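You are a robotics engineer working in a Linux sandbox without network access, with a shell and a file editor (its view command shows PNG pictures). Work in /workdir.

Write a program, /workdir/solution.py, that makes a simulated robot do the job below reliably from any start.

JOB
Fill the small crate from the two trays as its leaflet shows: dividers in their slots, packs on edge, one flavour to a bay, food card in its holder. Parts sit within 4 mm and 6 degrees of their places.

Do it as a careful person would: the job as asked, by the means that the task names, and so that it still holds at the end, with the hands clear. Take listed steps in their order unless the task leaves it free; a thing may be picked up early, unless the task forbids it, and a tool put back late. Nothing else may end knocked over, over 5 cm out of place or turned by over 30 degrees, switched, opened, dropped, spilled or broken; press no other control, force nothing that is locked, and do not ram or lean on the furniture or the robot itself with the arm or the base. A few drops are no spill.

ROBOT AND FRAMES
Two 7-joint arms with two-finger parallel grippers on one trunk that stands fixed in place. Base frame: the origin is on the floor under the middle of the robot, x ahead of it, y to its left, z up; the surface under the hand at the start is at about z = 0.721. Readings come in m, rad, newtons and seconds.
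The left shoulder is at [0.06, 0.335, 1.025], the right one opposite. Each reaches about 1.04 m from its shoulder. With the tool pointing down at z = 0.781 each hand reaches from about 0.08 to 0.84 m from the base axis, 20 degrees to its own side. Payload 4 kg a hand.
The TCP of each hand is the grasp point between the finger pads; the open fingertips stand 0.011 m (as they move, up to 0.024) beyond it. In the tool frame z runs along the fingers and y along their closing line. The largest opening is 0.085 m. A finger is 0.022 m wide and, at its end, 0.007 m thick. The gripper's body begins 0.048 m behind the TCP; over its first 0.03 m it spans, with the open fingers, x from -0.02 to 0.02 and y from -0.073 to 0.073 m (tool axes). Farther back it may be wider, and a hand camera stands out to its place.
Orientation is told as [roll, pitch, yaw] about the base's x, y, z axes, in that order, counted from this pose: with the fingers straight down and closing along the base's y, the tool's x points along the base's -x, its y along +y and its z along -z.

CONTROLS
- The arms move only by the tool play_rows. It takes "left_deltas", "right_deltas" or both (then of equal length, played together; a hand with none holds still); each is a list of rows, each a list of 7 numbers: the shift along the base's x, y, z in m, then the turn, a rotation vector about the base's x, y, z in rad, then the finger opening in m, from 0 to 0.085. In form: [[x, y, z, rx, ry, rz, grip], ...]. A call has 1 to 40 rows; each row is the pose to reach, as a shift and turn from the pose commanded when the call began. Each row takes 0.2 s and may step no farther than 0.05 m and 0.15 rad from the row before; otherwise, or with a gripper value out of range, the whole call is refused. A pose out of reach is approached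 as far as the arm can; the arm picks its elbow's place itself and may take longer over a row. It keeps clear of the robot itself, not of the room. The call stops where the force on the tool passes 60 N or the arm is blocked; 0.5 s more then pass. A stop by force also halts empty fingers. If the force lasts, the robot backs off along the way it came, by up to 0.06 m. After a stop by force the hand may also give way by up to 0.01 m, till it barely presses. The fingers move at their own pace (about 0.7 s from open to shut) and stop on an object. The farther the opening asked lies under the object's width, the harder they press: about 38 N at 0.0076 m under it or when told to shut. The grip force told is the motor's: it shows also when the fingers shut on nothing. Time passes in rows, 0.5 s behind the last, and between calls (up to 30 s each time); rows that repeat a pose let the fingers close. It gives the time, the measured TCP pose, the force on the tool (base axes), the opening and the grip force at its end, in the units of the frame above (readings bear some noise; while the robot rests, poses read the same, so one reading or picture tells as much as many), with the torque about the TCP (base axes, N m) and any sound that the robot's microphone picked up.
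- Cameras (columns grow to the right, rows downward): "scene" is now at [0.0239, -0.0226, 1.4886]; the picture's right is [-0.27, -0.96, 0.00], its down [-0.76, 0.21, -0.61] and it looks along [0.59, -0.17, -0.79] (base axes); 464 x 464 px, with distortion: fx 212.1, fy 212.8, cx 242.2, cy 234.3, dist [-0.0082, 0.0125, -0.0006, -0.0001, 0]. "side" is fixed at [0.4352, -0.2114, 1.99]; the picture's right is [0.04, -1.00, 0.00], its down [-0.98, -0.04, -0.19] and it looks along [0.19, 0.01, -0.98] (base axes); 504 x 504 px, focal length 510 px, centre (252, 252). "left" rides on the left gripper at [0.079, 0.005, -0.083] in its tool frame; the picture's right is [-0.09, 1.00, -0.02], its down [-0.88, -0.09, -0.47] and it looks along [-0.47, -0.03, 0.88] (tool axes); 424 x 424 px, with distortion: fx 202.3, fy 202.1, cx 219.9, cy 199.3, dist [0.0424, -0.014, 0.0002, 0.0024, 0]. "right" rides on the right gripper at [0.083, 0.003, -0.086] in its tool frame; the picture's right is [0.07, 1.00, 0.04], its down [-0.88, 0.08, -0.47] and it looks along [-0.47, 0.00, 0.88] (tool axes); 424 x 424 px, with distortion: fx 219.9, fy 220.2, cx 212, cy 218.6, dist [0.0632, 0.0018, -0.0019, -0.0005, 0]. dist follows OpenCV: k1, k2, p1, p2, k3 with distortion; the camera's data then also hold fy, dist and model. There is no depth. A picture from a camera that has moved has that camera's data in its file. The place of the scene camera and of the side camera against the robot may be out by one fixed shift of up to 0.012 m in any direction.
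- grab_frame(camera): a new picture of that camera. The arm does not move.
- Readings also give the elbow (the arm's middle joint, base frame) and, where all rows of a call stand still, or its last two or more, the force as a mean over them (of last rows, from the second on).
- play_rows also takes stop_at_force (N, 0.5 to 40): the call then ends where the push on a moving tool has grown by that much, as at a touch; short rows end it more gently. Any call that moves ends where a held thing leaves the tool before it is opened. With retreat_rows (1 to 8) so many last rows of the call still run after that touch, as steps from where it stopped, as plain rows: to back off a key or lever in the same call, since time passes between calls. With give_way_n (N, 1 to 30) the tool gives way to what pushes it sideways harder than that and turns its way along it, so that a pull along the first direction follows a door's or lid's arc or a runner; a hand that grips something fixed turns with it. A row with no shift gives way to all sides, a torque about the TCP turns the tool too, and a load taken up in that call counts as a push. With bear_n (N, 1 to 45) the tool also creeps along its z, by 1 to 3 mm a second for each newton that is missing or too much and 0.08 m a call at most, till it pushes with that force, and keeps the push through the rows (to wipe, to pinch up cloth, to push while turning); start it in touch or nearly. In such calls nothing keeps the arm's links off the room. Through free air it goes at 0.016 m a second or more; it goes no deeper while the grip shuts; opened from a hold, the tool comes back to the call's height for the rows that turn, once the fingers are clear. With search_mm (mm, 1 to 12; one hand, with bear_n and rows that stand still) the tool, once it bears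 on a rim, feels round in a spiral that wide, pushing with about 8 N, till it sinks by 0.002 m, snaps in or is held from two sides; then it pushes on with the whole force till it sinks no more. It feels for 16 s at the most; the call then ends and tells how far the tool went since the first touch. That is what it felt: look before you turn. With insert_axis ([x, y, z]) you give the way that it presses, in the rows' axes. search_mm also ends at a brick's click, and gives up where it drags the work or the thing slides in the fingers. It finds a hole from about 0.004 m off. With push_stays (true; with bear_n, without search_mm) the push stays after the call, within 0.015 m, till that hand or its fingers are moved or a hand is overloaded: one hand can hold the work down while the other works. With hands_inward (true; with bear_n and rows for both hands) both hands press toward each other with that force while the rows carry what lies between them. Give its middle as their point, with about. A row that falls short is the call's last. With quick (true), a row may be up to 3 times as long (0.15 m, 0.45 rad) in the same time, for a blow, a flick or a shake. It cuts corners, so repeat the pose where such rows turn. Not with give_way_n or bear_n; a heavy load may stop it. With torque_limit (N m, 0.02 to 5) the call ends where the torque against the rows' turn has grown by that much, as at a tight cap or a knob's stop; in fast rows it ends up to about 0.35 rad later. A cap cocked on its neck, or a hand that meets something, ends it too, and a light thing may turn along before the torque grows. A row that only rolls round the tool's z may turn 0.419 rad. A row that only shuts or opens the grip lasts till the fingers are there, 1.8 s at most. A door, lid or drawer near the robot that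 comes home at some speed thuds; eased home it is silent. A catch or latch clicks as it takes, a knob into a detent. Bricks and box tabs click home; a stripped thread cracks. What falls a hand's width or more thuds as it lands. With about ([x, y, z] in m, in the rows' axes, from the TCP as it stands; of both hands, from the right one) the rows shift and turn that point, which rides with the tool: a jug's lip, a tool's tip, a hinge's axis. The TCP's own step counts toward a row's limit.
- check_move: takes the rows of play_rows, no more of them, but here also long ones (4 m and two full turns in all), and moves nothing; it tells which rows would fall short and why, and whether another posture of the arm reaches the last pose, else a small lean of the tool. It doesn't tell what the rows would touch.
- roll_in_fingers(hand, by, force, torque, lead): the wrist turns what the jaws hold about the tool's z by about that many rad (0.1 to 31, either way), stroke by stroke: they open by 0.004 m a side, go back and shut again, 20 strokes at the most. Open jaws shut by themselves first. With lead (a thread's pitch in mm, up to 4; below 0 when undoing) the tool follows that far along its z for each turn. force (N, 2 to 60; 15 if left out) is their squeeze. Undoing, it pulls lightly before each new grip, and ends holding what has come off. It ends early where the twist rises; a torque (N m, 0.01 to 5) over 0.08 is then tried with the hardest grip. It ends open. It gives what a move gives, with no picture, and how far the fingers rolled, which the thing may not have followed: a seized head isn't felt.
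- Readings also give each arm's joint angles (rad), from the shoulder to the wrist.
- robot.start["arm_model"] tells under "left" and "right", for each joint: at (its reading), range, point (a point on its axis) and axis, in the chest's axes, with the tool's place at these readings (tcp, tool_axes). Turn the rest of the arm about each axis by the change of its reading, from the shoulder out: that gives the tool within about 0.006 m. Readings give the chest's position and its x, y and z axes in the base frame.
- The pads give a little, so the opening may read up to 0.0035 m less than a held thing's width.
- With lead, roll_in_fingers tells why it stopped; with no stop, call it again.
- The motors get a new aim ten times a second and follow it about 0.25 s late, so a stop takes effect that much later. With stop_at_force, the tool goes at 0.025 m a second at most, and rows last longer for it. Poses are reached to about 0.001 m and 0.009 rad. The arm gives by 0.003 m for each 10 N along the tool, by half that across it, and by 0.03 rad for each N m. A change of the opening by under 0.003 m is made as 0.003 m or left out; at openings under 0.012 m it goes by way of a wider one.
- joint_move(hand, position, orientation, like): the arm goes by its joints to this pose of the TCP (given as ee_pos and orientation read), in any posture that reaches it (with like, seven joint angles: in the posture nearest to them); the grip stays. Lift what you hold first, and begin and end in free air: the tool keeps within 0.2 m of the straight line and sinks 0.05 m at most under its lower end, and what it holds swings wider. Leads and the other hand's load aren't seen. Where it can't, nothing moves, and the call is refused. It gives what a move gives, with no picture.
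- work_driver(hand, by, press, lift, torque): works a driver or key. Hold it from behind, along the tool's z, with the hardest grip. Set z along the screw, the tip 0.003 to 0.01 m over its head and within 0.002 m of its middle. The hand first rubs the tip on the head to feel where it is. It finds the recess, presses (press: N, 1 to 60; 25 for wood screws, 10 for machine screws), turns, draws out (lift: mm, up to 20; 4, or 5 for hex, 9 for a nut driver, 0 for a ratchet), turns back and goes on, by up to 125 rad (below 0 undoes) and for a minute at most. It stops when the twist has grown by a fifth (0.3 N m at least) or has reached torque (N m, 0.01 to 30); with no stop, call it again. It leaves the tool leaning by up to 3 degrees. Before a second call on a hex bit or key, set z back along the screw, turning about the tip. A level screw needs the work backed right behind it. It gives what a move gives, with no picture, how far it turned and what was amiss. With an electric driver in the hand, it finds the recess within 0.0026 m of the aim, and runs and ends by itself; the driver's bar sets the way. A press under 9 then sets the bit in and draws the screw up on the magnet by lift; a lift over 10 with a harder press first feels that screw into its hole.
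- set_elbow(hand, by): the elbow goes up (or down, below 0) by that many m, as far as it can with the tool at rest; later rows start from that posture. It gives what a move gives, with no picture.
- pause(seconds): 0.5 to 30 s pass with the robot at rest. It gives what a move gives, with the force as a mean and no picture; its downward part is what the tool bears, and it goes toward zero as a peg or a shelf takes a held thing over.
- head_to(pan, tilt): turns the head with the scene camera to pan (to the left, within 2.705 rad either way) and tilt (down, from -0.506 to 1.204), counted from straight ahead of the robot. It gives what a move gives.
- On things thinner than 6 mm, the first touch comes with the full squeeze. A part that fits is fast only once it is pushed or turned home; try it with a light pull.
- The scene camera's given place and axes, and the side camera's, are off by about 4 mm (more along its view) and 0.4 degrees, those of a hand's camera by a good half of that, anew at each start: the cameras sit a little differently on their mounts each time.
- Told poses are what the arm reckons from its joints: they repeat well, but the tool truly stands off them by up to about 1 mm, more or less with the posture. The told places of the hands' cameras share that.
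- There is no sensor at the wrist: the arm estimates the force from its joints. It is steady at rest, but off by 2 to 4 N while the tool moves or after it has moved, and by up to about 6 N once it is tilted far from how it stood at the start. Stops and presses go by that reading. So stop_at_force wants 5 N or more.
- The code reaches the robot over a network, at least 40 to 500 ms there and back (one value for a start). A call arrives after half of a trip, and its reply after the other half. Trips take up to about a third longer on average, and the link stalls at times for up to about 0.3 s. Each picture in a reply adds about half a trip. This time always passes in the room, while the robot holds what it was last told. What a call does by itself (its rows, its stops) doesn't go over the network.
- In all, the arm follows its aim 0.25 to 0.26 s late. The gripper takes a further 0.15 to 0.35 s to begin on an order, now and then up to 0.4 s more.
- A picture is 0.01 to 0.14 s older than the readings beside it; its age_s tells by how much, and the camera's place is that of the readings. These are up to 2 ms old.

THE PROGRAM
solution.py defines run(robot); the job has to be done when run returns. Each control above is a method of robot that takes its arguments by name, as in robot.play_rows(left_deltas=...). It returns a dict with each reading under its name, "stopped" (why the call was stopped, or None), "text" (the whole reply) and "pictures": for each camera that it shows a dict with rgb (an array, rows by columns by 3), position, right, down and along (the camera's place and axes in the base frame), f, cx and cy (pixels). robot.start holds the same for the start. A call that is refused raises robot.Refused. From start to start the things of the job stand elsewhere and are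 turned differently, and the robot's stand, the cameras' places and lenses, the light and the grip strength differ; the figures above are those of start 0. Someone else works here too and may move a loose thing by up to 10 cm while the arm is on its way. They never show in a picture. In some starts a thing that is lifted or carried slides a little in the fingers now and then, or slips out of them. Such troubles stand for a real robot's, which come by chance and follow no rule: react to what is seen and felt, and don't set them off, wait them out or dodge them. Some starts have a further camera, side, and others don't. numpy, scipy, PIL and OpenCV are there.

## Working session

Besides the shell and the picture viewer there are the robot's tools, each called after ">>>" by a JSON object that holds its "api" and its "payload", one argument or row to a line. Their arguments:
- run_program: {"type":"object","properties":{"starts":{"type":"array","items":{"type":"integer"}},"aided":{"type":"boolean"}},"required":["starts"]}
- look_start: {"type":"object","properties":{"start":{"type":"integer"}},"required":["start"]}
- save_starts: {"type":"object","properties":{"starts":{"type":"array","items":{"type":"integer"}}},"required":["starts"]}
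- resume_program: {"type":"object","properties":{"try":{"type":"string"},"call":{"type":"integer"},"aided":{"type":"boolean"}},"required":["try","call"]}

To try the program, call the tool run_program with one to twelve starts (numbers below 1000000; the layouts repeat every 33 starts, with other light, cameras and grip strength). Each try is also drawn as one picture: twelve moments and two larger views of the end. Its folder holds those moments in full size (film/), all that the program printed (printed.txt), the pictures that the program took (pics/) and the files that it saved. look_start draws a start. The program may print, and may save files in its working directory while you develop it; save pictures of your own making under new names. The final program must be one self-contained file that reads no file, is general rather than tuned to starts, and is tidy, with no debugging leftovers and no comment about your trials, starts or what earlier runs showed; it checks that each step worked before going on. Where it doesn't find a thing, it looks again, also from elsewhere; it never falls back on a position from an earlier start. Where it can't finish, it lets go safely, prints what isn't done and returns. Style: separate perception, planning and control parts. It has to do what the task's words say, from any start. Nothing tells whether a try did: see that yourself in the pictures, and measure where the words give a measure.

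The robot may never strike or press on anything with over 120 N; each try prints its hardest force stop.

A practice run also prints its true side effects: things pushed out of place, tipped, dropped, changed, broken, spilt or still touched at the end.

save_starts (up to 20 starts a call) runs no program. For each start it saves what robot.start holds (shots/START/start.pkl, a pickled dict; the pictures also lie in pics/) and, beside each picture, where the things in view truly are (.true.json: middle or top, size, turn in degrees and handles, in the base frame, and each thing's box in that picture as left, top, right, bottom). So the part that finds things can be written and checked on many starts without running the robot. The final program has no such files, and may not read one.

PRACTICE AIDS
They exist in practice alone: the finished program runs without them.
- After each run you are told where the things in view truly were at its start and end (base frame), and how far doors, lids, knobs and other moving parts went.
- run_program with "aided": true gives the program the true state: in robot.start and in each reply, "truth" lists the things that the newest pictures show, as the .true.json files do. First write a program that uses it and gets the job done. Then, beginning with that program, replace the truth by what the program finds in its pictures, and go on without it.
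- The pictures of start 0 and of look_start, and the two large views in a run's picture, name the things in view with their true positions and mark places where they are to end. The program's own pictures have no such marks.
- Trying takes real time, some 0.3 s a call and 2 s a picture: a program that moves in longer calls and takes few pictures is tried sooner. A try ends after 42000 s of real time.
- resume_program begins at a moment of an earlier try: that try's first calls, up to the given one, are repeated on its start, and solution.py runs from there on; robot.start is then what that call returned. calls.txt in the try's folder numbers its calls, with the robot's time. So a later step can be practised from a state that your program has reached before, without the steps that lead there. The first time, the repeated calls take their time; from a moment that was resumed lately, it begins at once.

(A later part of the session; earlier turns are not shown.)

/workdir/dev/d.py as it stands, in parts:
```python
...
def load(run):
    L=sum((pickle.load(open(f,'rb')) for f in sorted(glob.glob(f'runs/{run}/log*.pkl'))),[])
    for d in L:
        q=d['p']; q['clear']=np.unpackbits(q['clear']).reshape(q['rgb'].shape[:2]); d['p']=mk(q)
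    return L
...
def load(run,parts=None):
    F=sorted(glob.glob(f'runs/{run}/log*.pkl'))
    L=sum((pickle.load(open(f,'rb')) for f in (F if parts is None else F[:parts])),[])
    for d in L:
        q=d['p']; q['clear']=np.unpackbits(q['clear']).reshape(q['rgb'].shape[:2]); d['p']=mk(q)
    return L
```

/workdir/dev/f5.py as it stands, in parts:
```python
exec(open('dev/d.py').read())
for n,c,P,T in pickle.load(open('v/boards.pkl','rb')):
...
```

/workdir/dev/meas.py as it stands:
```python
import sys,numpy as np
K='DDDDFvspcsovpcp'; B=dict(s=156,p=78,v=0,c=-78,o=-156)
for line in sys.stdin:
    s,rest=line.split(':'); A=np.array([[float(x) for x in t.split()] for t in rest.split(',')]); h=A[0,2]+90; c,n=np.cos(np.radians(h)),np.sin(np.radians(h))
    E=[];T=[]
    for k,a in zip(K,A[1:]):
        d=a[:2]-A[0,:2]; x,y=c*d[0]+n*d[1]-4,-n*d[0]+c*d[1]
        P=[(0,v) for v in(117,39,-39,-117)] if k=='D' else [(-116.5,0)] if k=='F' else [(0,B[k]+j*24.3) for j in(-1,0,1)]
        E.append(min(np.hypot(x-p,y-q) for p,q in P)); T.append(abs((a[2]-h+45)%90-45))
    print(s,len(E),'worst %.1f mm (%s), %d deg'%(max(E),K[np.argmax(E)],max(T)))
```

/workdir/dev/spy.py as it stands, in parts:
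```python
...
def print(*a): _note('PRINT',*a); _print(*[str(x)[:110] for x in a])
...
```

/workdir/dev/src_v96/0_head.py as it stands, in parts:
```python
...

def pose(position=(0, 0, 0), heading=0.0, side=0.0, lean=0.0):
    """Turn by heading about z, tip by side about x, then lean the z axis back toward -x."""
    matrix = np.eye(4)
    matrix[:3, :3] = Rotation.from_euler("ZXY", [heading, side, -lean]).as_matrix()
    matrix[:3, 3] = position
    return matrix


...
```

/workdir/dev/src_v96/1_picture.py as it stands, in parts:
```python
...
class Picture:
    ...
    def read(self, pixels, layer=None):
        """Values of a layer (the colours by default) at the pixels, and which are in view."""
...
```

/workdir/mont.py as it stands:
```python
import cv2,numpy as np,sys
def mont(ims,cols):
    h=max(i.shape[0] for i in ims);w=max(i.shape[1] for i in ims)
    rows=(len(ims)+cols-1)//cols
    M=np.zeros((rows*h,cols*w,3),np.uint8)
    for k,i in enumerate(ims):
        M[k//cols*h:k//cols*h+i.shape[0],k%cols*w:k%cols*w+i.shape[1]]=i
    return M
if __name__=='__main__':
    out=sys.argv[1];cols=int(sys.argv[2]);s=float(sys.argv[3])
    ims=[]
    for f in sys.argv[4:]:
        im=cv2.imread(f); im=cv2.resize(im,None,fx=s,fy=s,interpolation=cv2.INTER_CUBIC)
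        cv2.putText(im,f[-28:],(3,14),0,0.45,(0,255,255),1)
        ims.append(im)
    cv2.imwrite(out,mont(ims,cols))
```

>>> {"api": "run_program", "payload": {
  "starts": [1023,1026,1029,1032,1035,1038,1040,1043,1046,1049,1052,1055]
}}

```text
start 1023: the program ran to its end; ended at 1400 s after 523 calls; force stops 0; side effects: none; picture: runs/096_start1023/film.png
truly, at the start (base frame, m): small blue crate middle [0.759, -0.24, 0.771], turned -101.0 degrees; card divider middle [0.626, -0.105, 0.758], turned -101.0 degrees; card divider middle [0.585, -0.317, 0.758], turned 79.0 degrees; card divider middle [0.597, -0.099, 0.758], turned -101.0 degrees; card divider middle [0.556, -0.311, 0.758], turned 79.0 degrees; food card middle [0.545, -0.179, 0.762], turned 78.0 degrees; vanilla tray pack middle [0.638, 0.179, 0.769], turned -107.0 degrees; strawberry tray pack middle [0.676, 0.168, 0.769], turned -107.0 degrees; pandan tray pack middle [0.715, 0.156, 0.769], turned -107.0 degrees; chocolate tray pack middle [0.753, 0.144, 0.769], turned -107.0 degrees; strawberry tray pack middle [0.791, 0.132, 0.769], turned -107.0 degrees; orange tray pack middle [0.829, 0.121, 0.769], turned -107.0 degrees; vanilla tray pack middle [0.726, -0.583, 0.769], turned -102.0 degrees; pandan tray pack middle [0.686, -0.575, 0.769], turned -102.0 degrees; chocolate tray pack middle [0.868, 0.11, 0.769], turned 73.0 degrees; pandan tray pack middle [0.53, -0.542, 0.769], turned 79.0 degrees
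truly, at the end (base frame, m): small blue crate middle [0.759, -0.24, 0.771], turned -101.0 degrees; card divider middle [0.741, -0.356, 0.756], turned 169.0 degrees; card divider middle [0.772, -0.203, 0.756], turned -11.0 degrees; card divider middle [0.757, -0.28, 0.756], turned 169.0 degrees; card divider middle [0.786, -0.126, 0.756], turned -11.0 degrees; food card middle [0.649, -0.219, 0.808], turned 79.0 degrees; vanilla tray pack middle [0.759, -0.266, 0.769], turned 169.0 degrees; strawberry tray pack middle [0.793, -0.087, 0.769], turned 169.0 degrees; pandan tray pack middle [0.775, -0.188, 0.769], turned 169.0 degrees; chocolate tray pack middle [0.753, -0.295, 0.769], turned 169.0 degrees; strawberry tray pack middle [0.789, -0.111, 0.769], turned 169.0 degrees; orange tray pack middle [0.735, -0.395, 0.769], turned -11.0 degrees; vanilla tray pack middle [0.763, -0.241, 0.769], turned -11.0 degrees; pandan tray pack middle [0.778, -0.164, 0.769], turned 169.0 degrees; chocolate tray pack middle [0.749, -0.318, 0.769], turned 170.0 degrees; pandan tray pack middle [0.783, -0.14, 0.769], turned -11.0 degrees
divider 4: the divider is gripped far off its middle
The crate is filled.

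start 1026: the program ran to its end; ended at 967 s after 376 calls; force stops 0; side effects: none; picture: runs/096_start1026/film.png
truly, at the start (base frame, m): small blue crate middle [0.616, -0.141, 0.767], turned -102.0 degrees; card divider middle [0.484, -0.001, 0.754], turned -102.0 degrees; card divider middle [0.439, -0.212, 0.754], turned 78.0 degrees; card divider middle [0.456, 0.005, 0.754], turned -102.0 degrees; card divider middle [0.41, -0.206, 0.754], turned 78.0 degrees; food card middle [0.405, -0.094, 0.758], turned -102.0 degrees; vanilla tray pack middle [0.496, 0.262, 0.765], turned -95.0 degrees; strawberry tray pack middle [0.536, 0.259, 0.765], turned -95.0 degrees; pandan tray pack middle [0.576, 0.256, 0.765], turned -95.0 degrees; chocolate tray pack middle [0.616, 0.252, 0.765], turned -95.0 degrees; strawberry tray pack middle [0.656, 0.249, 0.765], turned -95.0 degrees; orange tray pack middle [0.696, 0.246, 0.765], turned -95.0 degrees; vanilla tray pack middle [0.372, -0.446, 0.765], turned -111.0 degrees; pandan tray pack middle [0.776, 0.241, 0.765], turned 85.0 degrees; chocolate tray pack middle [0.521, -0.503, 0.765], turned 70.0 degrees; pandan tray pack middle [0.559, -0.516, 0.765], turned 70.0 degrees
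truly, at the end (base frame, m): small blue crate middle [0.616, -0.141, 0.767], turned -102.0 degrees; card divider middle [0.598, -0.256, 0.752], turned 169.0 degrees; card divider middle [0.629, -0.103, 0.752], turned -12.0 degrees; card divider middle [0.613, -0.18, 0.752], turned 168.0 degrees; card divider middle [0.644, -0.027, 0.752], turned -12.0 degrees; food card middle [0.506, -0.118, 0.804], turned -102.0 degrees; vanilla tray pack middle [0.616, -0.165, 0.765], turned 169.0 degrees; strawberry tray pack middle [0.657, 0.035, 0.765], turned 168.0 degrees; pandan tray pack middle [0.635, -0.066, 0.765], turned 169.0 degrees; chocolate tray pack middle [0.599, -0.242, 0.765], turned 168.0 degrees; strawberry tray pack middle [0.645, -0.012, 0.765], turned 168.0 degrees; orange tray pack middle [0.589, -0.295, 0.765], turned 168.0 degrees; vanilla tray pack middle [0.625, -0.118, 0.765], turned 168.0 degrees; pandan tray pack middle [0.631, -0.089, 0.765], turned -11.0 degrees; chocolate tray pack middle [0.609, -0.194, 0.765], turned -12.0 degrees; pandan tray pack middle [0.641, -0.04, 0.765], turned -12.0 degrees
The crate is filled.

start 1029: the program ran to its end; ended at 961 s after 382 calls; force stops 0; side effects: none; picture: runs/096_start1029/film.png
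truly, at the start (base frame, m): small blue crate middle [0.746, 0.112, 0.773], turned -82.0 degrees; card divider middle [0.555, 0.194, 0.76], turned -80.0 degrees; card divider middle [0.592, -0.019, 0.76], turned 100.0 degrees; card divider middle [0.527, 0.189, 0.76], turned -80.0 degrees; card divider middle [0.563, -0.024, 0.76], turned 100.0 degrees; food card middle [0.516, 0.078, 0.764], turned 100.0 degrees; vanilla tray pack middle [0.473, 0.42, 0.771], turned -80.0 degrees; strawberry tray pack middle [0.513, 0.427, 0.771], turned -80.0 degrees; pandan tray pack middle [0.552, 0.434, 0.771], turned -80.0 degrees; chocolate tray pack middle [0.592, 0.44, 0.771], turned -80.0 degrees; strawberry tray pack middle [0.631, 0.447, 0.771], turned -80.0 degrees; orange tray pack middle [0.67, 0.454, 0.771], turned -80.0 degrees; vanilla tray pack middle [0.749, 0.467, 0.771], turned -80.0 degrees; pandan tray pack middle [0.71, 0.46, 0.771], turned -80.0 degrees; chocolate tray pack middle [0.572, -0.252, 0.771], turned 98.0 degrees; pandan tray pack middle [0.651, -0.241, 0.771], turned -82.0 degrees
truly, at the end (base frame, m): small blue crate middle [0.746, 0.112, 0.773], turned -82.0 degrees; card divider middle [0.745, 0.151, 0.758], turned -172.0 degrees; card divider middle [0.768, -0.003, 0.758], turned 8.0 degrees; card divider middle [0.734, 0.228, 0.758], turned -172.0 degrees; card divider middle [0.757, 0.073, 0.758], turned -172.0 degrees; food card middle [0.635, 0.095, 0.81], turned -82.0 degrees; vanilla tray pack middle [0.748, 0.136, 0.771], turned -171.0 degrees; strawberry tray pack middle [0.725, 0.29, 0.771], turned -171.0 degrees; pandan tray pack middle [0.737, 0.214, 0.771], turned -171.0 degrees; chocolate tray pack middle [0.759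, 0.059, 0.771], turned -172.0 degrees; strawberry tray pack middle [0.728, 0.266, 0.771], turned -171.0 degrees; orange tray pack middle [0.773, -0.043, 0.771], turned -171.0 degrees; vanilla tray pack middle [0.751, 0.112, 0.771], turned -171.0 degrees; pandan tray pack middle [0.74, 0.189, 0.771], turned -172.0 degrees; chocolate tray pack middle [0.762, 0.035, 0.771], turned 9.0 degrees; pandan tray pack middle [0.742, 0.166, 0.771], turned 8.0 degrees
The crate is filled.

start 1032: the program ran to its end; ended at 898 s after 371 calls; force stops 0; side effects: none; picture: runs/096_start1032/film.png
truly, at the start (base frame, m): small blue crate middle [0.678, -0.008, 0.773], turned -86.0 degrees; card divider middle [0.515, 0.089, 0.76], turned -86.0 degrees; card divider middle [0.529, -0.126, 0.76], turned 94.0 degrees; card divider middle [0.486, 0.087, 0.76], turned -86.0 degrees; card divider middle [0.5, -0.128, 0.76], turned 94.0 degrees; food card middle [0.464, -0.022, 0.764], turned -86.0 degrees; vanilla tray pack middle [0.457, 0.323, 0.771], turned -86.0 degrees; strawberry tray pack middle [0.497, 0.326, 0.771], turned -86.0 degrees; pandan tray pack middle [0.537, 0.328, 0.771], turned -86.0 degrees; chocolate tray pack middle [0.577, 0.331, 0.771], turned -86.0 degrees; strawberry tray pack middle [0.617, 0.333, 0.771], turned -86.0 degrees; orange tray pack middle [0.657, 0.336, 0.771], turned -86.0 degrees; vanilla tray pack middle [0.739, -0.339, 0.771], turned -83.0 degrees; pandan tray pack middle [0.659, -0.349, 0.771], turned -83.0 degrees; chocolate tray pack middle [0.697, 0.338, 0.771], turned -87.0 degrees; pandan tray pack middle [0.54, -0.362, 0.771], turned -85.0 degrees
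truly, at the end (base frame, m): small blue crate middle [0.678, -0.008, 0.773], turned -86.0 degrees; card divider middle [0.681, 0.031, 0.758], turned -177.0 degrees; card divider middle [0.691, -0.125, 0.758], turned 4.0 degrees; card divider middle [0.676, 0.109, 0.758], turned -176.0 degrees; card divider middle [0.685, -0.046, 0.758], turned 4.0 degrees; food card middle [0.566, -0.017, 0.81], turned -86.0 degrees; vanilla tray pack middle [0.681, 0.015, 0.771], turned -176.0 degrees; strawberry tray pack middle [0.671, 0.172, 0.771], turned -177.0 degrees; pandan tray pack middle [0.677, 0.093, 0.771], turned -176.0 degrees; chocolate tray pack middle [0.687, -0.087, 0.771], turned -176.0 degrees; strawberry tray pack middle [0.672, 0.148, 0.771], turned -176.0 degrees; orange tray pack middle [0.693, -0.163, 0.771], turned -176.0 degrees; vanilla tray pack middle [0.684, -0.032, 0.771], turned -177.0 degrees; pandan tray pack middle [0.679, 0.046, 0.771], turned -176.0 degrees; chocolate tray pack middle [0.69, -0.111, 0.771], turned -177.0 degrees; pandan tray pack middle [0.678, 0.07, 0.771], turned -177.0 degrees
The crate is filled.

start 1035: the program ran to its end; ended at 940 s after 371 calls; force stops 0; side effects: none; picture: runs/096_start1035/film.png
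truly, at the start (base frame, m): small blue crate middle [0.597, 0.099, 0.769], turned -77.0 degrees; card divider middle [0.42, 0.168, 0.756], turned -77.0 degrees; card divider middle [0.469, -0.042, 0.756], turned 103.0 degrees; card divider middle [0.391, 0.161, 0.756], turned -77.0 degrees; card divider middle [0.441, -0.049, 0.756], turned 103.0 degrees; food card middle [0.404, 0.042, 0.76], turned 103.0 degrees; vanilla tray pack middle [0.32, 0.392, 0.767], turned -73.0 degrees; strawberry tray pack middle [0.358, 0.403, 0.767], turned -73.0 degrees; pandan tray pack middle [0.397, 0.415, 0.767], turned -73.0 degrees; chocolate tray pack middle [0.435, 0.427, 0.767], turned -73.0 degrees; strawberry tray pack middle [0.473, 0.439, 0.767], turned -73.0 degrees; orange tray pack middle [0.511, 0.451, 0.767], turned -73.0 degrees; vanilla tray pack middle [0.487, -0.284, 0.767], turned -73.0 degrees; pandan tray pack middle [0.588, 0.475, 0.767], turned 107.0 degrees; chocolate tray pack middle [0.564, -0.261, 0.767], turned 107.0 degrees; pandan tray pack middle [0.526, -0.273, 0.767], turned 107.0 degrees
truly, at the end (base frame, m): small blue crate middle [0.6, 0.099, 0.769], turned -76.0 degrees; card divider middle [0.577, 0.214, 0.754], turned 14.0 degrees; card divider middle [0.614, 0.063, 0.754], turned -167.0 degrees; card divider middle [0.633, -0.012, 0.754], turned -166.0 degrees; card divider middle [0.595, 0.139, 0.754], turned -166.0 degrees; food card middle [0.49, 0.073, 0.806], turned 104.0 degrees; vanilla tray pack middle [0.598, 0.124, 0.767], turned -166.0 degrees; strawberry tray pack middle [0.561, 0.275, 0.767], turned -166.0 degrees; pandan tray pack middle [0.58, 0.2, 0.767], turned -166.0 degrees; chocolate tray pack middle [0.616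, 0.049, 0.767], turned -166.0 degrees; strawberry tray pack middle [0.567, 0.252, 0.767], turned -166.0 degrees; orange tray pack middle [0.635, -0.028, 0.767], turned -166.0 degrees; vanilla tray pack middle [0.603, 0.1, 0.767], turned -167.0 degrees; pandan tray pack middle [0.584, 0.176, 0.767], turned 13.0 degrees; chocolate tray pack middle [0.623, 0.025, 0.767], turned 14.0 degrees; pandan tray pack middle [0.59, 0.153, 0.767], turned 14.0 degrees
The crate is filled.

start 1038: the program ran to its end; ended at 1031 s after 380 calls; force stops 0; side effects: none; picture: runs/096_start1038/film.png
truly, at the start (base frame, m): small blue crate middle [0.645, 0.011, 0.767], turned -87.0 degrees; card divider middle [0.483, 0.111, 0.754], turned -87.0 degrees; card divider middle [0.483, -0.1, 0.754], turned 92.0 degrees; card divider middle [0.454, 0.109, 0.754], turned -87.0 degrees; card divider middle [0.465, -0.107, 0.754], turned 93.0 degrees; food card middle [0.43, 0.0, 0.758], turned 93.0 degrees; vanilla tray pack middle [0.428, 0.345, 0.765], turned -87.0 degrees; strawberry tray pack middle [0.468, 0.347, 0.765], turned -87.0 degrees; pandan tray pack middle [0.508, 0.349, 0.765], turned -87.0 degrees; chocolate tray pack middle [0.548, 0.351, 0.765], turned -87.0 degrees; strawberry tray pack middle [0.588, 0.353, 0.765], turned -87.0 degrees; orange tray pack middle [0.628, 0.355, 0.765], turned -87.0 degrees; vanilla tray pack middle [0.506, -0.334, 0.765], turned 89.0 degrees; pandan tray pack middle [0.586, -0.334, 0.765], turned 89.0 degrees; chocolate tray pack middle [0.668, 0.357, 0.765], turned 94.0 degrees; pandan tray pack middle [0.466, -0.334, 0.765], turned 90.0 degrees
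truly, at the end (base frame, m): small blue crate middle [0.647, 0.011, 0.767], turned -87.0 degrees; card divider middle [0.65, 0.05, 0.752], turned -177.0 degrees; card divider middle [0.658, -0.105, 0.752], turned 3.0 degrees; card divider middle [0.646, 0.128, 0.752], turned -177.0 degrees; card divider middle [0.653, -0.027, 0.752], turned 3.0 degrees; food card middle [0.535, 0.005, 0.804], turned -87.0 degrees; vanilla tray pack middle [0.65, 0.035, 0.765], turned -177.0 degrees; strawberry tray pack middle [0.642, 0.193, 0.765], turned -177.0 degrees; pandan tray pack middle [0.645, 0.114, 0.765], turned -177.0 degrees; chocolate tray pack middle [0.654, -0.065, 0.765], turned -177.0 degrees; strawberry tray pack middle [0.644, 0.168, 0.765], turned -177.0 degrees; orange tray pack middle [0.659, -0.168, 0.765], turned -177.0 degrees; vanilla tray pack middle [0.651, 0.011, 0.765], turned 3.0 degrees; pandan tray pack middle [0.649, 0.066, 0.765], turned 3.0 degrees; chocolate tray pack middle [0.656, -0.091, 0.765], turned 3.0 degrees; pandan tray pack middle [0.647, 0.09, 0.765], turned 3.0 degrees
vanilla pack 3: the pack slipped out while lifting
The crate is filled.

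start 1040: the program ran to its end; ended at 922 s after 396 calls; force stops 0; side effects: none; picture: runs/096_start1040/film.png
truly, at the start (base frame, m): small blue crate middle [0.639, 0.217, 0.768], turned -76.0 degrees; card divider middle [0.46, 0.283, 0.755], turned -76.0 degrees; card divider middle [0.514, 0.073, 0.755], turned 104.0 degrees; card divider middle [0.432, 0.275, 0.755], turned -76.0 degrees; card divider middle [0.472, 0.069, 0.755], turned 103.0 degrees; food card middle [0.431, 0.164, 0.759], turned 104.0 degrees; vanilla tray pack middle [0.359, 0.501, 0.766], turned -76.0 degrees; strawberry tray pack middle [0.398, 0.511, 0.766], turned -76.0 degrees; pandan tray pack middle [0.437, 0.521, 0.766], turned -76.0 degrees; chocolate tray pack middle [0.476, 0.531, 0.766], turned -76.0 degrees; strawberry tray pack middle [0.514, 0.541, 0.766], turned -76.0 degrees; orange tray pack middle [0.553, 0.551, 0.766], turned -76.0 degrees; vanilla tray pack middle [0.718, -0.114, 0.766], turned -67.0 degrees; pandan tray pack middle [0.571, -0.177, 0.766], turned -67.0 degrees; chocolate tray pack middle [0.534, -0.193, 0.766], turned 114.0 degrees; pandan tray pack middle [0.645, -0.146, 0.766], turned -67.0 degrees
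truly, at the end (base frame, m): small blue crate middle [0.639, 0.217, 0.768], turned -76.0 degrees; card divider middle [0.634, 0.257, 0.753], turned -166.0 degrees; card divider middle [0.672, 0.105, 0.753], turned -165.0 degrees; card divider middle [0.614, 0.332, 0.753], turned -166.0 degrees; card divider middle [0.653, 0.181, 0.753], turned -166.0 degrees; food card middle [0.53, 0.188, 0.805], turned -76.0 degrees; vanilla tray pack middle [0.638, 0.243, 0.766], turned -166.0 degrees; strawberry tray pack middle [0.598, 0.394, 0.766], turned -166.0 degrees; pandan tray pack middle [0.618, 0.318, 0.766], turned -165.0 degrees; chocolate tray pack middle [0.657, 0.167, 0.766], turned -166.0 degrees; strawberry tray pack middle [0.604, 0.37, 0.766], turned -166.0 degrees; orange tray pack middle [0.675, 0.09, 0.766], turned -166.0 degrees; vanilla tray pack middle [0.649, 0.195, 0.766], turned 14.0 degrees; pandan tray pack middle [0.625, 0.295, 0.766], turned 14.0 degrees; chocolate tray pack middle [0.663, 0.142, 0.766], turned -165.0 degrees; pandan tray pack middle [0.63, 0.272, 0.766], turned 14.0 degrees
The crate is filled.

start 1043: the program ran to its end; ended at 962 s after 414 calls; force stops 0; side effects: none; picture: runs/096_start1043/film.png
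truly, at the start (base frame, m): small blue crate middle [0.669, -0.175, 0.761], turned -102.0 degrees; card divider middle [0.539, -0.036, 0.748], turned -102.0 degrees; card divider middle [0.493, -0.247, 0.748], turned 78.0 degrees; card divider middle [0.511, -0.03, 0.748], turned -102.0 degrees; card divider middle [0.465, -0.241, 0.748], turned 78.0 degrees; food card middle [0.459, -0.129, 0.752], turned 78.0 degrees; vanilla tray pack middle [0.548, 0.205, 0.759], turned -102.0 degrees; strawberry tray pack middle [0.587, 0.196, 0.759], turned -102.0 degrees; pandan tray pack middle [0.626, 0.188, 0.759], turned -102.0 degrees; chocolate tray pack middle [0.665, 0.179, 0.759], turned -102.0 degrees; strawberry tray pack middle [0.704, 0.17, 0.759], turned -102.0 degrees; orange tray pack middle [0.743, 0.162, 0.759], turned -102.0 degrees; vanilla tray pack middle [0.782, 0.153, 0.759], turned 78.0 degrees; pandan tray pack middle [0.632, -0.536, 0.759], turned -109.0 degrees; chocolate tray pack middle [0.557, -0.511, 0.759], turned 71.0 degrees; pandan tray pack middle [0.443, -0.473, 0.759], turned 71.0 degrees
truly, at the end (base frame, m): small blue crate middle [0.67, -0.175, 0.761], turned -103.0 degrees; card divider middle [0.649, -0.29, 0.746], turned 167.0 degrees; card divider middle [0.683, -0.138, 0.746], turned -13.0 degrees; card divider middle [0.666, -0.214, 0.746], turned 167.0 degrees; card divider middle [0.699, -0.062, 0.746], turned -13.0 degrees; food card middle [0.56, -0.15, 0.798], turned 78.0 degrees; vanilla tray pack middle [0.674, -0.176, 0.759], turned 167.0 degrees; strawberry tray pack middle [0.713, 0.0, 0.759], turned 167.0 degrees; pandan tray pack middle [0.686, -0.123, 0.759], turned 168.0 degrees; chocolate tray pack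 middle [0.652, -0.275, 0.759], turned 167.0 degrees; strawberry tray pack middle [0.708, -0.024, 0.759], turned 167.0 degrees; orange tray pack middle [0.634, -0.352, 0.759], turned 167.0 degrees; vanilla tray pack middle [0.669, -0.198, 0.759], turned -12.0 degrees; pandan tray pack middle [0.691, -0.101, 0.759], turned 168.0 degrees; chocolate tray pack middle [0.663, -0.228, 0.759], turned -12.0 degrees; pandan tray pack middle [0.695, -0.077, 0.759], turned -13.0 degrees
chocolate pack 2: the pack slipped out while lifting
The crate is filled.

start 1046: the program ran to its end; ended at 930 s after 389 calls; force stops 0; side effects: none; picture: runs/096_start1046/film.png
truly, at the start (base frame, m): small blue crate middle [0.741, -0.221, 0.778], turned -97.0 degrees; card divider middle [0.587, -0.065, 0.765], turned -99.0 degrees; card divider middle [0.552, -0.278, 0.765], turned 81.0 degrees; card divider middle [0.558, -0.061, 0.765], turned -99.0 degrees; card divider middle [0.523, -0.274, 0.765], turned 81.0 degrees; food card middle [0.512, -0.163, 0.769], turned 81.0 degrees; vanilla tray pack middle [0.587, 0.191, 0.776], turned -104.0 degrees; strawberry tray pack middle [0.626, 0.181, 0.776], turned -104.0 degrees; pandan tray pack middle [0.665, 0.172, 0.776], turned -104.0 degrees; chocolate tray pack middle [0.704, 0.163, 0.776], turned -104.0 degrees; strawberry tray pack middle [0.742, 0.153, 0.776], turned -104.0 degrees; orange tray pack middle [0.781, 0.144, 0.776], turned -104.0 degrees; vanilla tray pack middle [0.859, 0.125, 0.776], turned 76.0 degrees; pandan tray pack middle [0.82, 0.134, 0.776], turned 76.0 degrees; chocolate tray pack middle [0.588, -0.531, 0.776], turned -106.0 degrees; pandan tray pack middle [0.473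, -0.498, 0.776], turned 74.0 degrees
truly, at the end (base frame, m): small blue crate middle [0.741, -0.221, 0.778], turned -97.0 degrees; card divider middle [0.732, -0.338, 0.763], turned 173.0 degrees; card divider middle [0.751, -0.183, 0.763], turned -7.0 degrees; card divider middle [0.741, -0.26, 0.763], turned 173.0 degrees; card divider middle [0.76, -0.106, 0.763], turned -7.0 degrees; food card middle [0.63, -0.207, 0.815], turned 83.0 degrees; vanilla tray pack middle [0.746, -0.222, 0.776], turned 173.0 degrees; strawberry tray pack middle [0.765, -0.067, 0.776], turned 173.0 degrees; pandan tray pack middle [0.755, -0.144, 0.776], turned 173.0 degrees; chocolate tray pack middle [0.733, -0.323, 0.776], turned 173.0 degrees; strawberry tray pack middle [0.761, -0.091, 0.776], turned -7.0 degrees; orange tray pack middle [0.724, -0.4, 0.776], turned 173.0 degrees; vanilla tray pack middle [0.743, -0.245, 0.776], turned 173.0 degrees; pandan tray pack middle [0.753, -0.168, 0.776], turned -6.0 degrees; chocolate tray pack middle [0.737, -0.299, 0.776], turned 173.0 degrees; pandan tray pack middle [0.759, -0.12, 0.776], turned -7.0 degrees
vanilla pack 1: the pack slipped out while lifting
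The crate is filled.

start 1049: the program ran to its end; ended at 981 s after 393 calls; force stops 0; side effects: none; picture: runs/096_start1049/film.png
truly, at the start (base frame, m): small blue crate middle [0.724, 0.162, 0.778], turned -80.0 degrees; card divider middle [0.54, 0.246, 0.765], turned 100.0 degrees; card divider middle [0.577, 0.033, 0.765], turned 100.0 degrees; card divider middle [0.512, 0.241, 0.765], turned 100.0 degrees; card divider middle [0.529, 0.031, 0.765], turned 100.0 degrees; food card middle [0.495, 0.125, 0.769], turned 100.0 degrees; vanilla tray pack middle [0.458, 0.487, 0.776], turned -81.0 degrees; strawberry tray pack middle [0.498, 0.494, 0.776], turned -81.0 degrees; pandan tray pack middle [0.537, 0.5, 0.776], turned -81.0 degrees; chocolate tray pack middle [0.577, 0.506, 0.776], turned -81.0 degrees; strawberry tray pack middle [0.616, 0.512, 0.776], turned -81.0 degrees; orange tray pack middle [0.656, 0.519, 0.776], turned -81.0 degrees; vanilla tray pack middle [0.735, 0.531, 0.776], turned -81.0 degrees; pandan tray pack middle [0.695, 0.525, 0.776], turned -81.0 degrees; chocolate tray pack middle [0.729, -0.179, 0.776], turned 104.0 degrees; pandan tray pack middle [0.652, -0.199, 0.776], turned -74.0 degrees
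truly, at the end (base frame, m): small blue crate middle [0.724, 0.162, 0.778], turned -80.0 degrees; card divider middle [0.721, 0.201, 0.763], turned 10.0 degrees; card divider middle [0.75, 0.048, 0.763], turned 10.0 degrees; card divider middle [0.707, 0.278, 0.763], turned 10.0 degrees; card divider middle [0.735, 0.125, 0.763], turned -170.0 degrees; food card middle [0.613, 0.142, 0.815], turned -80.0 degrees; vanilla tray pack middle [0.724, 0.187, 0.776], turned -170.0 degrees; strawberry tray pack middle [0.696, 0.34, 0.776], turned -169.0 degrees; pandan tray pack middle [0.71, 0.263, 0.776], turned -170.0 degrees; chocolate tray pack middle [0.737, 0.11, 0.776], turned -169.0 degrees; strawberry tray pack middle [0.701, 0.317, 0.776], turned -170.0 degrees; orange tray pack middle [0.751, 0.033, 0.776], turned -170.0 degrees; vanilla tray pack middle [0.729, 0.163, 0.776], turned -170.0 degrees; pandan tray pack middle [0.714, 0.24, 0.776], turned -170.0 degrees; chocolate tray pack middle [0.747, 0.063, 0.776], turned 10.0 degrees; pandan tray pack middle [0.718, 0.215, 0.776], turned 10.0 degrees
chocolate pack 1: the pack slipped out while lifting
The crate is filled.

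start 1052: the program ran to its end; ended at 952 s after 396 calls; force stops 0; side effects: none; picture: runs/096_start1052/film.png
truly, at the start (base frame, m): small blue crate middle [0.696, 0.148, 0.763], turned -81.0 degrees; card divider middle [0.523, 0.229, 0.75], turned -81.0 degrees; card divider middle [0.559, 0.016, 0.75], turned 99.0 degrees; card divider middle [0.495, 0.224, 0.75], turned -81.0 degrees; card divider middle [0.53, 0.011, 0.75], turned 99.0 degrees; food card middle [0.484, 0.113, 0.754], turned 99.0 degrees; vanilla tray pack middle [0.442, 0.456, 0.761], turned -81.0 degrees; strawberry tray pack middle [0.482, 0.462, 0.761], turned -81.0 degrees; pandan tray pack middle [0.521, 0.469, 0.761], turned -81.0 degrees; chocolate tray pack middle [0.56, 0.476, 0.761], turned -81.0 degrees; strawberry tray pack middle [0.6, 0.482, 0.761], turned -81.0 degrees; orange tray pack middle [0.639, 0.489, 0.761], turned -81.0 degrees; vanilla tray pack middle [0.673, -0.196, 0.761], turned -80.0 degrees; pandan tray pack middle [0.679, 0.495, 0.761], turned -81.0 degrees; chocolate tray pack middle [0.594, -0.209, 0.761], turned 99.0 degrees; pandan tray pack middle [0.555, -0.215, 0.761], turned 99.0 degrees
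truly, at the end (base frame, m): small blue crate middle [0.696, 0.148, 0.763], turned -81.0 degrees; card divider middle [0.694, 0.188, 0.748], turned -171.0 degrees; card divider middle [0.72, 0.034, 0.748], turned 9.0 degrees; card divider middle [0.682, 0.265, 0.748], turned -171.0 degrees; card divider middle [0.707, 0.111, 0.748], turned -171.0 degrees; food card middle [0.585, 0.13, 0.8], turned -81.0 degrees; vanilla tray pack middle [0.696, 0.172, 0.761], turned -170.0 degrees; strawberry tray pack middle [0.671, 0.328, 0.761], turned -171.0 degrees; pandan tray pack middle [0.684, 0.25, 0.761], turned -171.0 degrees; chocolate tray pack middle [0.709, 0.096, 0.761], turned -171.0 degrees; strawberry tray pack middle [0.675, 0.303, 0.761], turned -171.0 degrees; orange tray pack middle [0.721, 0.02, 0.761], turned -171.0 degrees; vanilla tray pack middle [0.701, 0.15, 0.761], turned -171.0 degrees; pandan tray pack middle [0.687, 0.225, 0.761], turned -171.0 degrees; chocolate tray pack middle [0.717, 0.049, 0.761], turned 10.0 degrees; pandan tray pack middle [0.691, 0.202, 0.761], turned -171.0 degrees
The crate is filled.

start 1055: the program ran to its end; ended at 840 s after 364 calls; force stops 0; side effects: none; picture: runs/096_start1055/film.png
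truly, at the start (base frame, m): small blue crate middle [0.644, -0.225, 0.776], turned -98.0 degrees; card divider middle [0.486, -0.08, 0.763], turned -98.0 degrees; card divider middle [0.454, -0.293, 0.763], turned 82.0 degrees; card divider middle [0.457, -0.075, 0.763], turned -98.0 degrees; card divider middle [0.426, -0.289, 0.763], turned 82.0 degrees; food card middle [0.422, -0.177, 0.767], turned 83.0 degrees; vanilla tray pack middle [0.478, 0.177, 0.774], turned -101.0 degrees; strawberry tray pack middle [0.518, 0.169, 0.774], turned -101.0 degrees; pandan tray pack middle [0.557, 0.162, 0.774], turned -101.0 degrees; chocolate tray pack middle [0.596, 0.154, 0.774], turned -101.0 degrees; strawberry tray pack middle [0.636, 0.146, 0.774], turned -101.0 degrees; orange tray pack middle [0.675, 0.139, 0.774], turned -101.0 degrees; vanilla tray pack middle [0.714, 0.131, 0.774], turned -101.0 degrees; pandan tray pack middle [0.581, -0.561, 0.774], turned -98.0 degrees; chocolate tray pack middle [0.541, -0.555, 0.774], turned -98.0 degrees; pandan tray pack middle [0.62, -0.566, 0.774], turned 82.0 degrees
truly, at the end (base frame, m): small blue crate middle [0.645, -0.225, 0.776], turned -98.0 degrees; card divider middle [0.632, -0.341, 0.761], turned 172.0 degrees; card divider middle [0.655, -0.187, 0.761], turned -8.0 degrees; card divider middle [0.644, -0.263, 0.761], turned 172.0 degrees; card divider middle [0.666, -0.109, 0.761], turned -8.0 degrees; food card middle [0.534, -0.208, 0.813], turned 82.0 degrees; vanilla tray pack middle [0.65, -0.225, 0.774], turned 171.0 degrees; strawberry tray pack middle [0.671, -0.071, 0.774], turned 172.0 degrees; pandan tray pack middle [0.656, -0.172, 0.774], turned 172.0 degrees; chocolate tray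 pack middle [0.634, -0.326, 0.774], turned 171.0 degrees; strawberry tray pack middle [0.668, -0.094, 0.774], turned 172.0 degrees; orange tray pack middle [0.626, -0.38, 0.774], turned 171.0 degrees; vanilla tray pack middle [0.645, -0.249, 0.774], turned -8.0 degrees; pandan tray pack middle [0.664, -0.124, 0.774], turned 171.0 degrees; chocolate tray pack middle [0.637, -0.302, 0.774], turned 172.0 degrees; pandan tray pack middle [0.661, -0.147, 0.774], turned -8.0 degrees
The crate is filled.
```

```bash
cd /workdir && python dev/meas.py <<'E'
1023:759 -240 -101,741 -356 169,772 -203 -11,757 -280 169,786 -126 -11,649 -219 79,759 -266 169,793 -87 169,775 -188 169,753 -295 169,789 -111 169,735 -395 -11,763 -241 -11,778 -164 169,749 -318 170,783 -140 -11
1026:616 -141 -102,598 -256 169,629 -103 -12,613 -180 168,644 -27 -12,506 -118 -102,616 -165 169,657 35 168,635 -66 169,599 -242 168,645 -12 168,589 -295 168,625 -118 168,631 -89 -11,609 -194 -12,641 -40 -12
1029:746 112 -82,745 151 -172,768 -3 8,734 228 -172,757 73 -172,635 95 -82,748 136 -171,725 290 -171,737 214 -171,759 59 -172,728 266 -171,773 -43 -171,751 112 -171,740 189 -172,762 35 9,742 166 8
1032:678 -8 -86,681 31 -177,691 -125 4,676 109 -176,685 -46 4,566 -17 -86,681 15 -176,671 172 -177,677 93 -176,687 -87 -176,672 148 -176,693 -163 -176,684 -32 -177,679 46 -176,690 -111 -177,678 70 -177
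1035:600 99 -76,577 214 14,614 63 -167,633 -12 -166,595 139 -166,490 73 104,598 124 -166,561 275 -166,580 200 -166,616 49 -166,567 252 -166,635 -28 -166,603 100 -167,584 176 13,623 25 14,590 153 14
1038:647 11 -87,650 50 -177,658 -105 3,646 128 -177,653 -27 3,535 5 -87,650 35 -177,642 193 -177,645 114 -177,654 -65 -177,644 168 -177,659 -168 -177,651 11 3,649 66 3,656 -91 3,647 90 3
1040:639 217 -76,634 257 -166,672 105 -165,614 332 -166,653 181 -166,530 188 -76,638 243 -166,598 394 -166,618 318 -165,657 167 -166,604 370 -166,675 90 -166,649 195 14,625 295 14,663 142 -165,630 272 14
1043:670 -175 -103,649 -290 167,683 -138 -13,666 -214 167,699 -62 -13,560 -150 78,674 -176 167,713 0 167,686 -123 168,652 -275 167,708 -24 167,634 -352 167,669 -198 -12,691 -101 168,663 -228 -12,695 -77 -13
1046:741 -221 -97,732 -338 173,751 -183 -7,741 -260 173,760 -106 -7,630 -207 83,746 -222 173,765 -67 173,755 -144 173,733 -323 173,761 -91 -7,724 -400 173,743 -245 173,753 -168 -6,737 -299 173,759 -120 -7
1049:724 162 -80,721 201 10,750 48 10,707 278 10,735 125 -170,613 142 -80,724 187 -170,696 340 -169,710 263 -170,737 110 -169,701 317 -170,751 33 -170,729 163 -170,714 240 -170,747 63 10,718 215 10
1052:696 148 -81,694 188 -171,720 34 9,682 265 -171,707 111 -171,585 130 -81,696 172 -170,671 328 -171,684 250 -171,709 96 -171,675 303 -171,721 20 -171,701 150 -171,687 225 -171,717 49 10,691 202 -171
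1055:645 -225 -98,632 -341 172,655 -187 -8,644 -263 172,666 -109 -8,534 -208 82,650 -225 171,671 -71 172,656 -172 172,634 -326 171,668 -94 172,626 -380 171,645 -249 -8,664 -124 171,637 -302 172,661 -147 -8
E
python - <<'E'
import cv2,glob,numpy as np,os
exec(open('dev/d.py').read())
ims=[]
for d in sorted(glob.glob('runs/096_*')):
    f=glob.glob(d+'/film/11_*.png')[0]; im=cv2.imread(f)
    h,w=im.shape[:2]
    ims.append(im)
print(ims[0].shape)
import json
C={1023:(759,-240),1026:(616,-141),1029:(746,112),1032:(678,-8),1035:(600,99),1038:(647,11),1040:(639,217),1043:(670,-175),1046:(741,-221),1049:(724,162),1052:(696,148),1055:(645,-225)}
out=[]
for (s,c),im in zip(C.items(),ims):
    j=json.load(open(sorted(glob.glob(f'runs/096_start{s}/pics/*scene.json'))[0]))
    j=j.get('camera',j) if not 'position' in j else j
    v=np.array([c[0]/1e3,c[1]/1e3,.79])-j['position']; k=im.shape[1]/464
    u=(j['cx']+j['f']*(v@j['right'])/(v@j['along']))*k; t=(j['cy']+j['f']*(v@j['down'])/(v@j['along']))*k
    crop=cv2.getRectSubPix(im,(int(130*k),int(100*k)),(u,t)); crop=cv2.resize(crop,(390,300),interpolation=cv2.INTER_CUBIC); cv2.putText(crop,str(s),(3,16),0,.6,(0,255,255),2); out.append(crop)
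os.remove('v/a.png'); cv2.imwrite('v/a.png',mont(out,4))
E
```

```text
1023 15 worst 2.1 mm (o), 1 deg
1026 15 worst 2.5 mm (s), 1 deg
1029 15 worst 1.9 mm (D), 1 deg
1032 15 worst 2.5 mm (p), 1 deg
1035 15 worst 1.8 mm (D), 1 deg
1038 15 worst 2.0 mm (c), 0 deg
1040 15 worst 1.9 mm (p), 1 deg
1043 15 worst 2.1 mm (p), 1 deg
1046 15 worst 1.6 mm (p), 1 deg
1049 15 worst 1.8 mm (D), 1 deg
1052 15 worst 2.0 mm (D), 1 deg
1055 15 worst 1.8 mm (p), 1 deg
(400, 640, 3)
```

View /workdir/v/a.png

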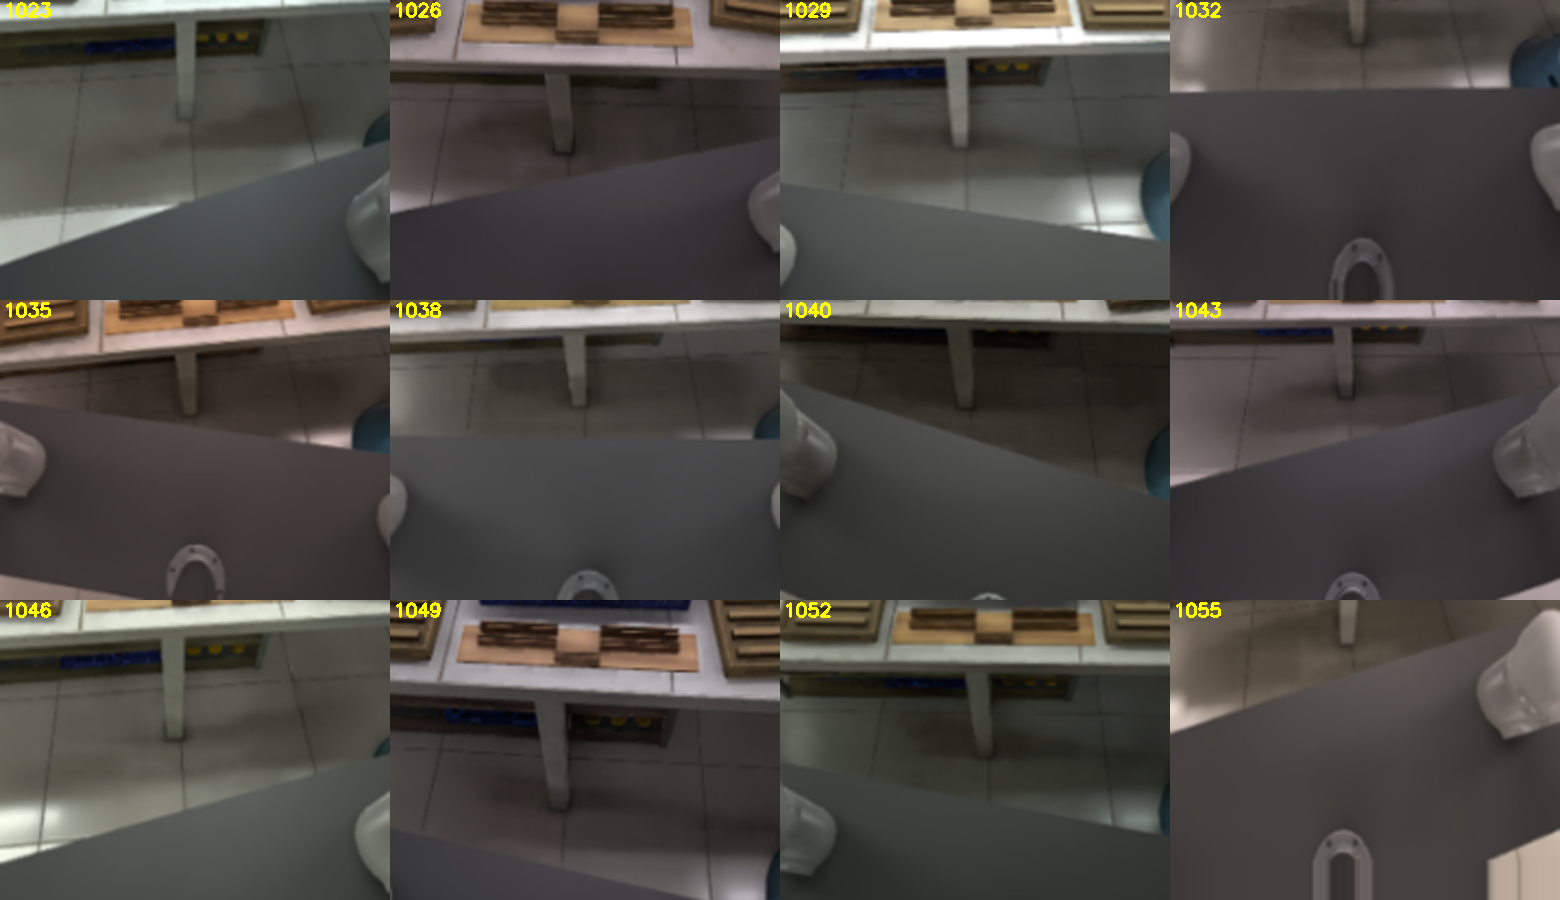

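```bash
cd /workdir && cmp solution.py dev/solution_v96.py && python - <<'E'
import cv2,glob,numpy as np,os
exec(open('dev/d.py').read())
out=[]
for d in sorted(glob.glob('runs/096_*')):
    fs=sorted(glob.glob(d+'/pics/*.png'),key=lambda f:int(os.path.basename(f).split('_')[0]))
    for cam in ('left','right'):
        f=[f for f in fs if f.endswith(cam+'.png')][-1]
        im=cv2.resize(cv2.imread(f)[20:300],(394,260),interpolation=cv2.INTER_AREA)
        cv2.putText(im,d[-4:]+' '+os.path.basename(f)[:-4],(3,16),0,.55,(0,255,255),2); out.append(im)
cv2.imwrite('v/end96.png',mont(out,4))
E
```

```text
(no output)
```

View /workdir/v/end96.png

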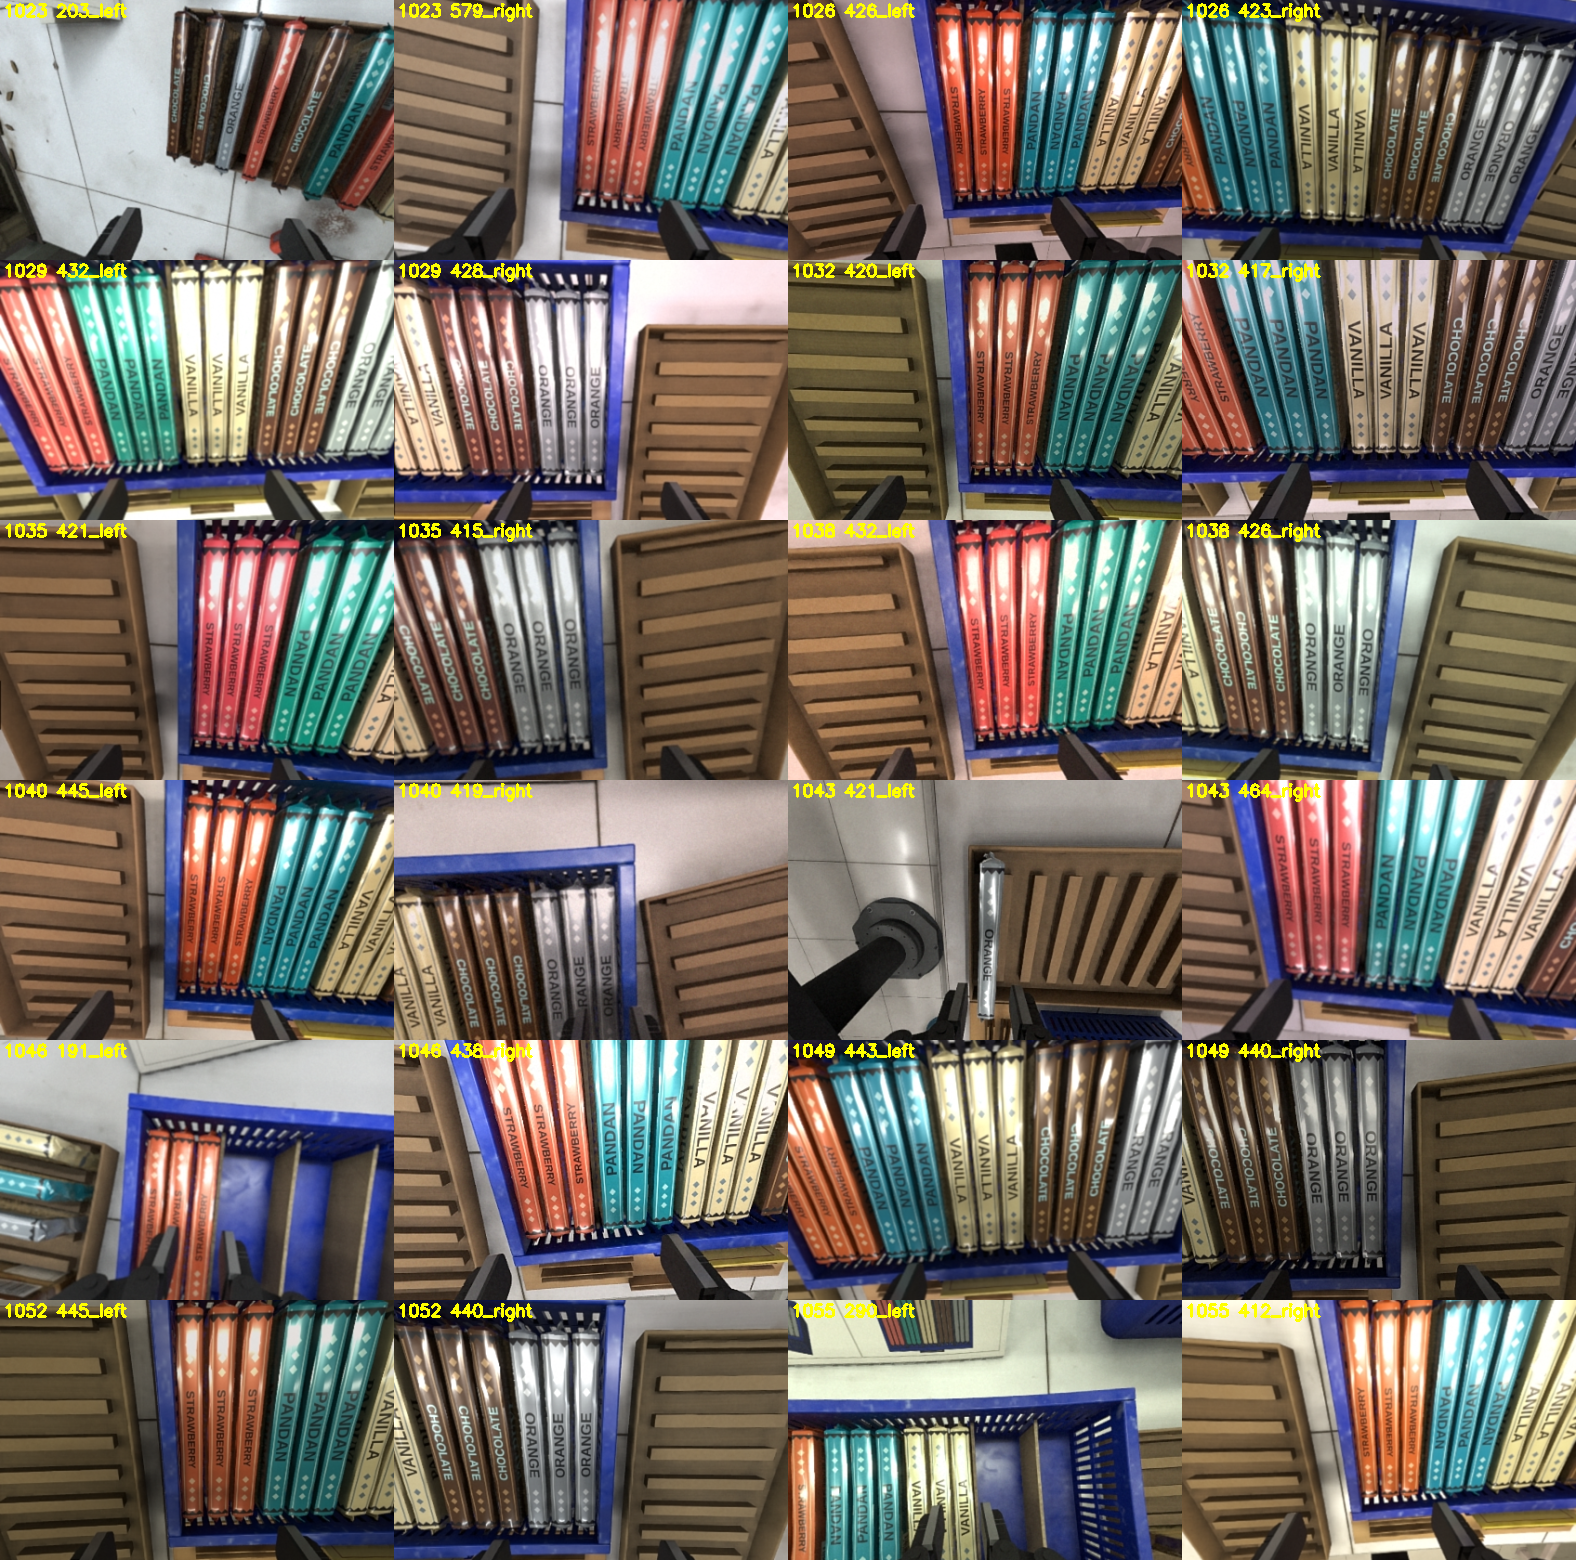

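```bash
cd /workdir && python - <<'E'
import cv2,glob,numpy as np,os
exec(open('dev/d.py').read())
out=[]
def add(d,f):
    im=cv2.resize(cv2.imread(f)[0:340],(394,316),interpolation=cv2.INTER_AREA)
    cv2.putText(im,d[-4:]+' '+os.path.basename(f)[:-4],(3,16),0,.55,(0,255,255),2); out.append(im)
def pics(d): return sorted(glob.glob(d+'/pics/*.png'),key=lambda f:int(os.path.basename(f).split('_')[0]))
for s in (1023,1043,1046,1055):
    d=f'runs/096_start{s}'; add(d,pics(d)[-2])
d='runs/096_start1023'; fs=pics(d); k=[i for i,f in enumerate(fs) if 'scene' in f]; print([fs[i][-13:] for i in k])
for f in fs[k[-1]-2:k[-1]]+fs[k[-1]+13:k[-1]+19]: add(d,f)
cv2.imwrite('v/end96b.png',mont(out,4))
E
```

```text
['000_scene.png', '005_scene.png', '141_scene.png']
```

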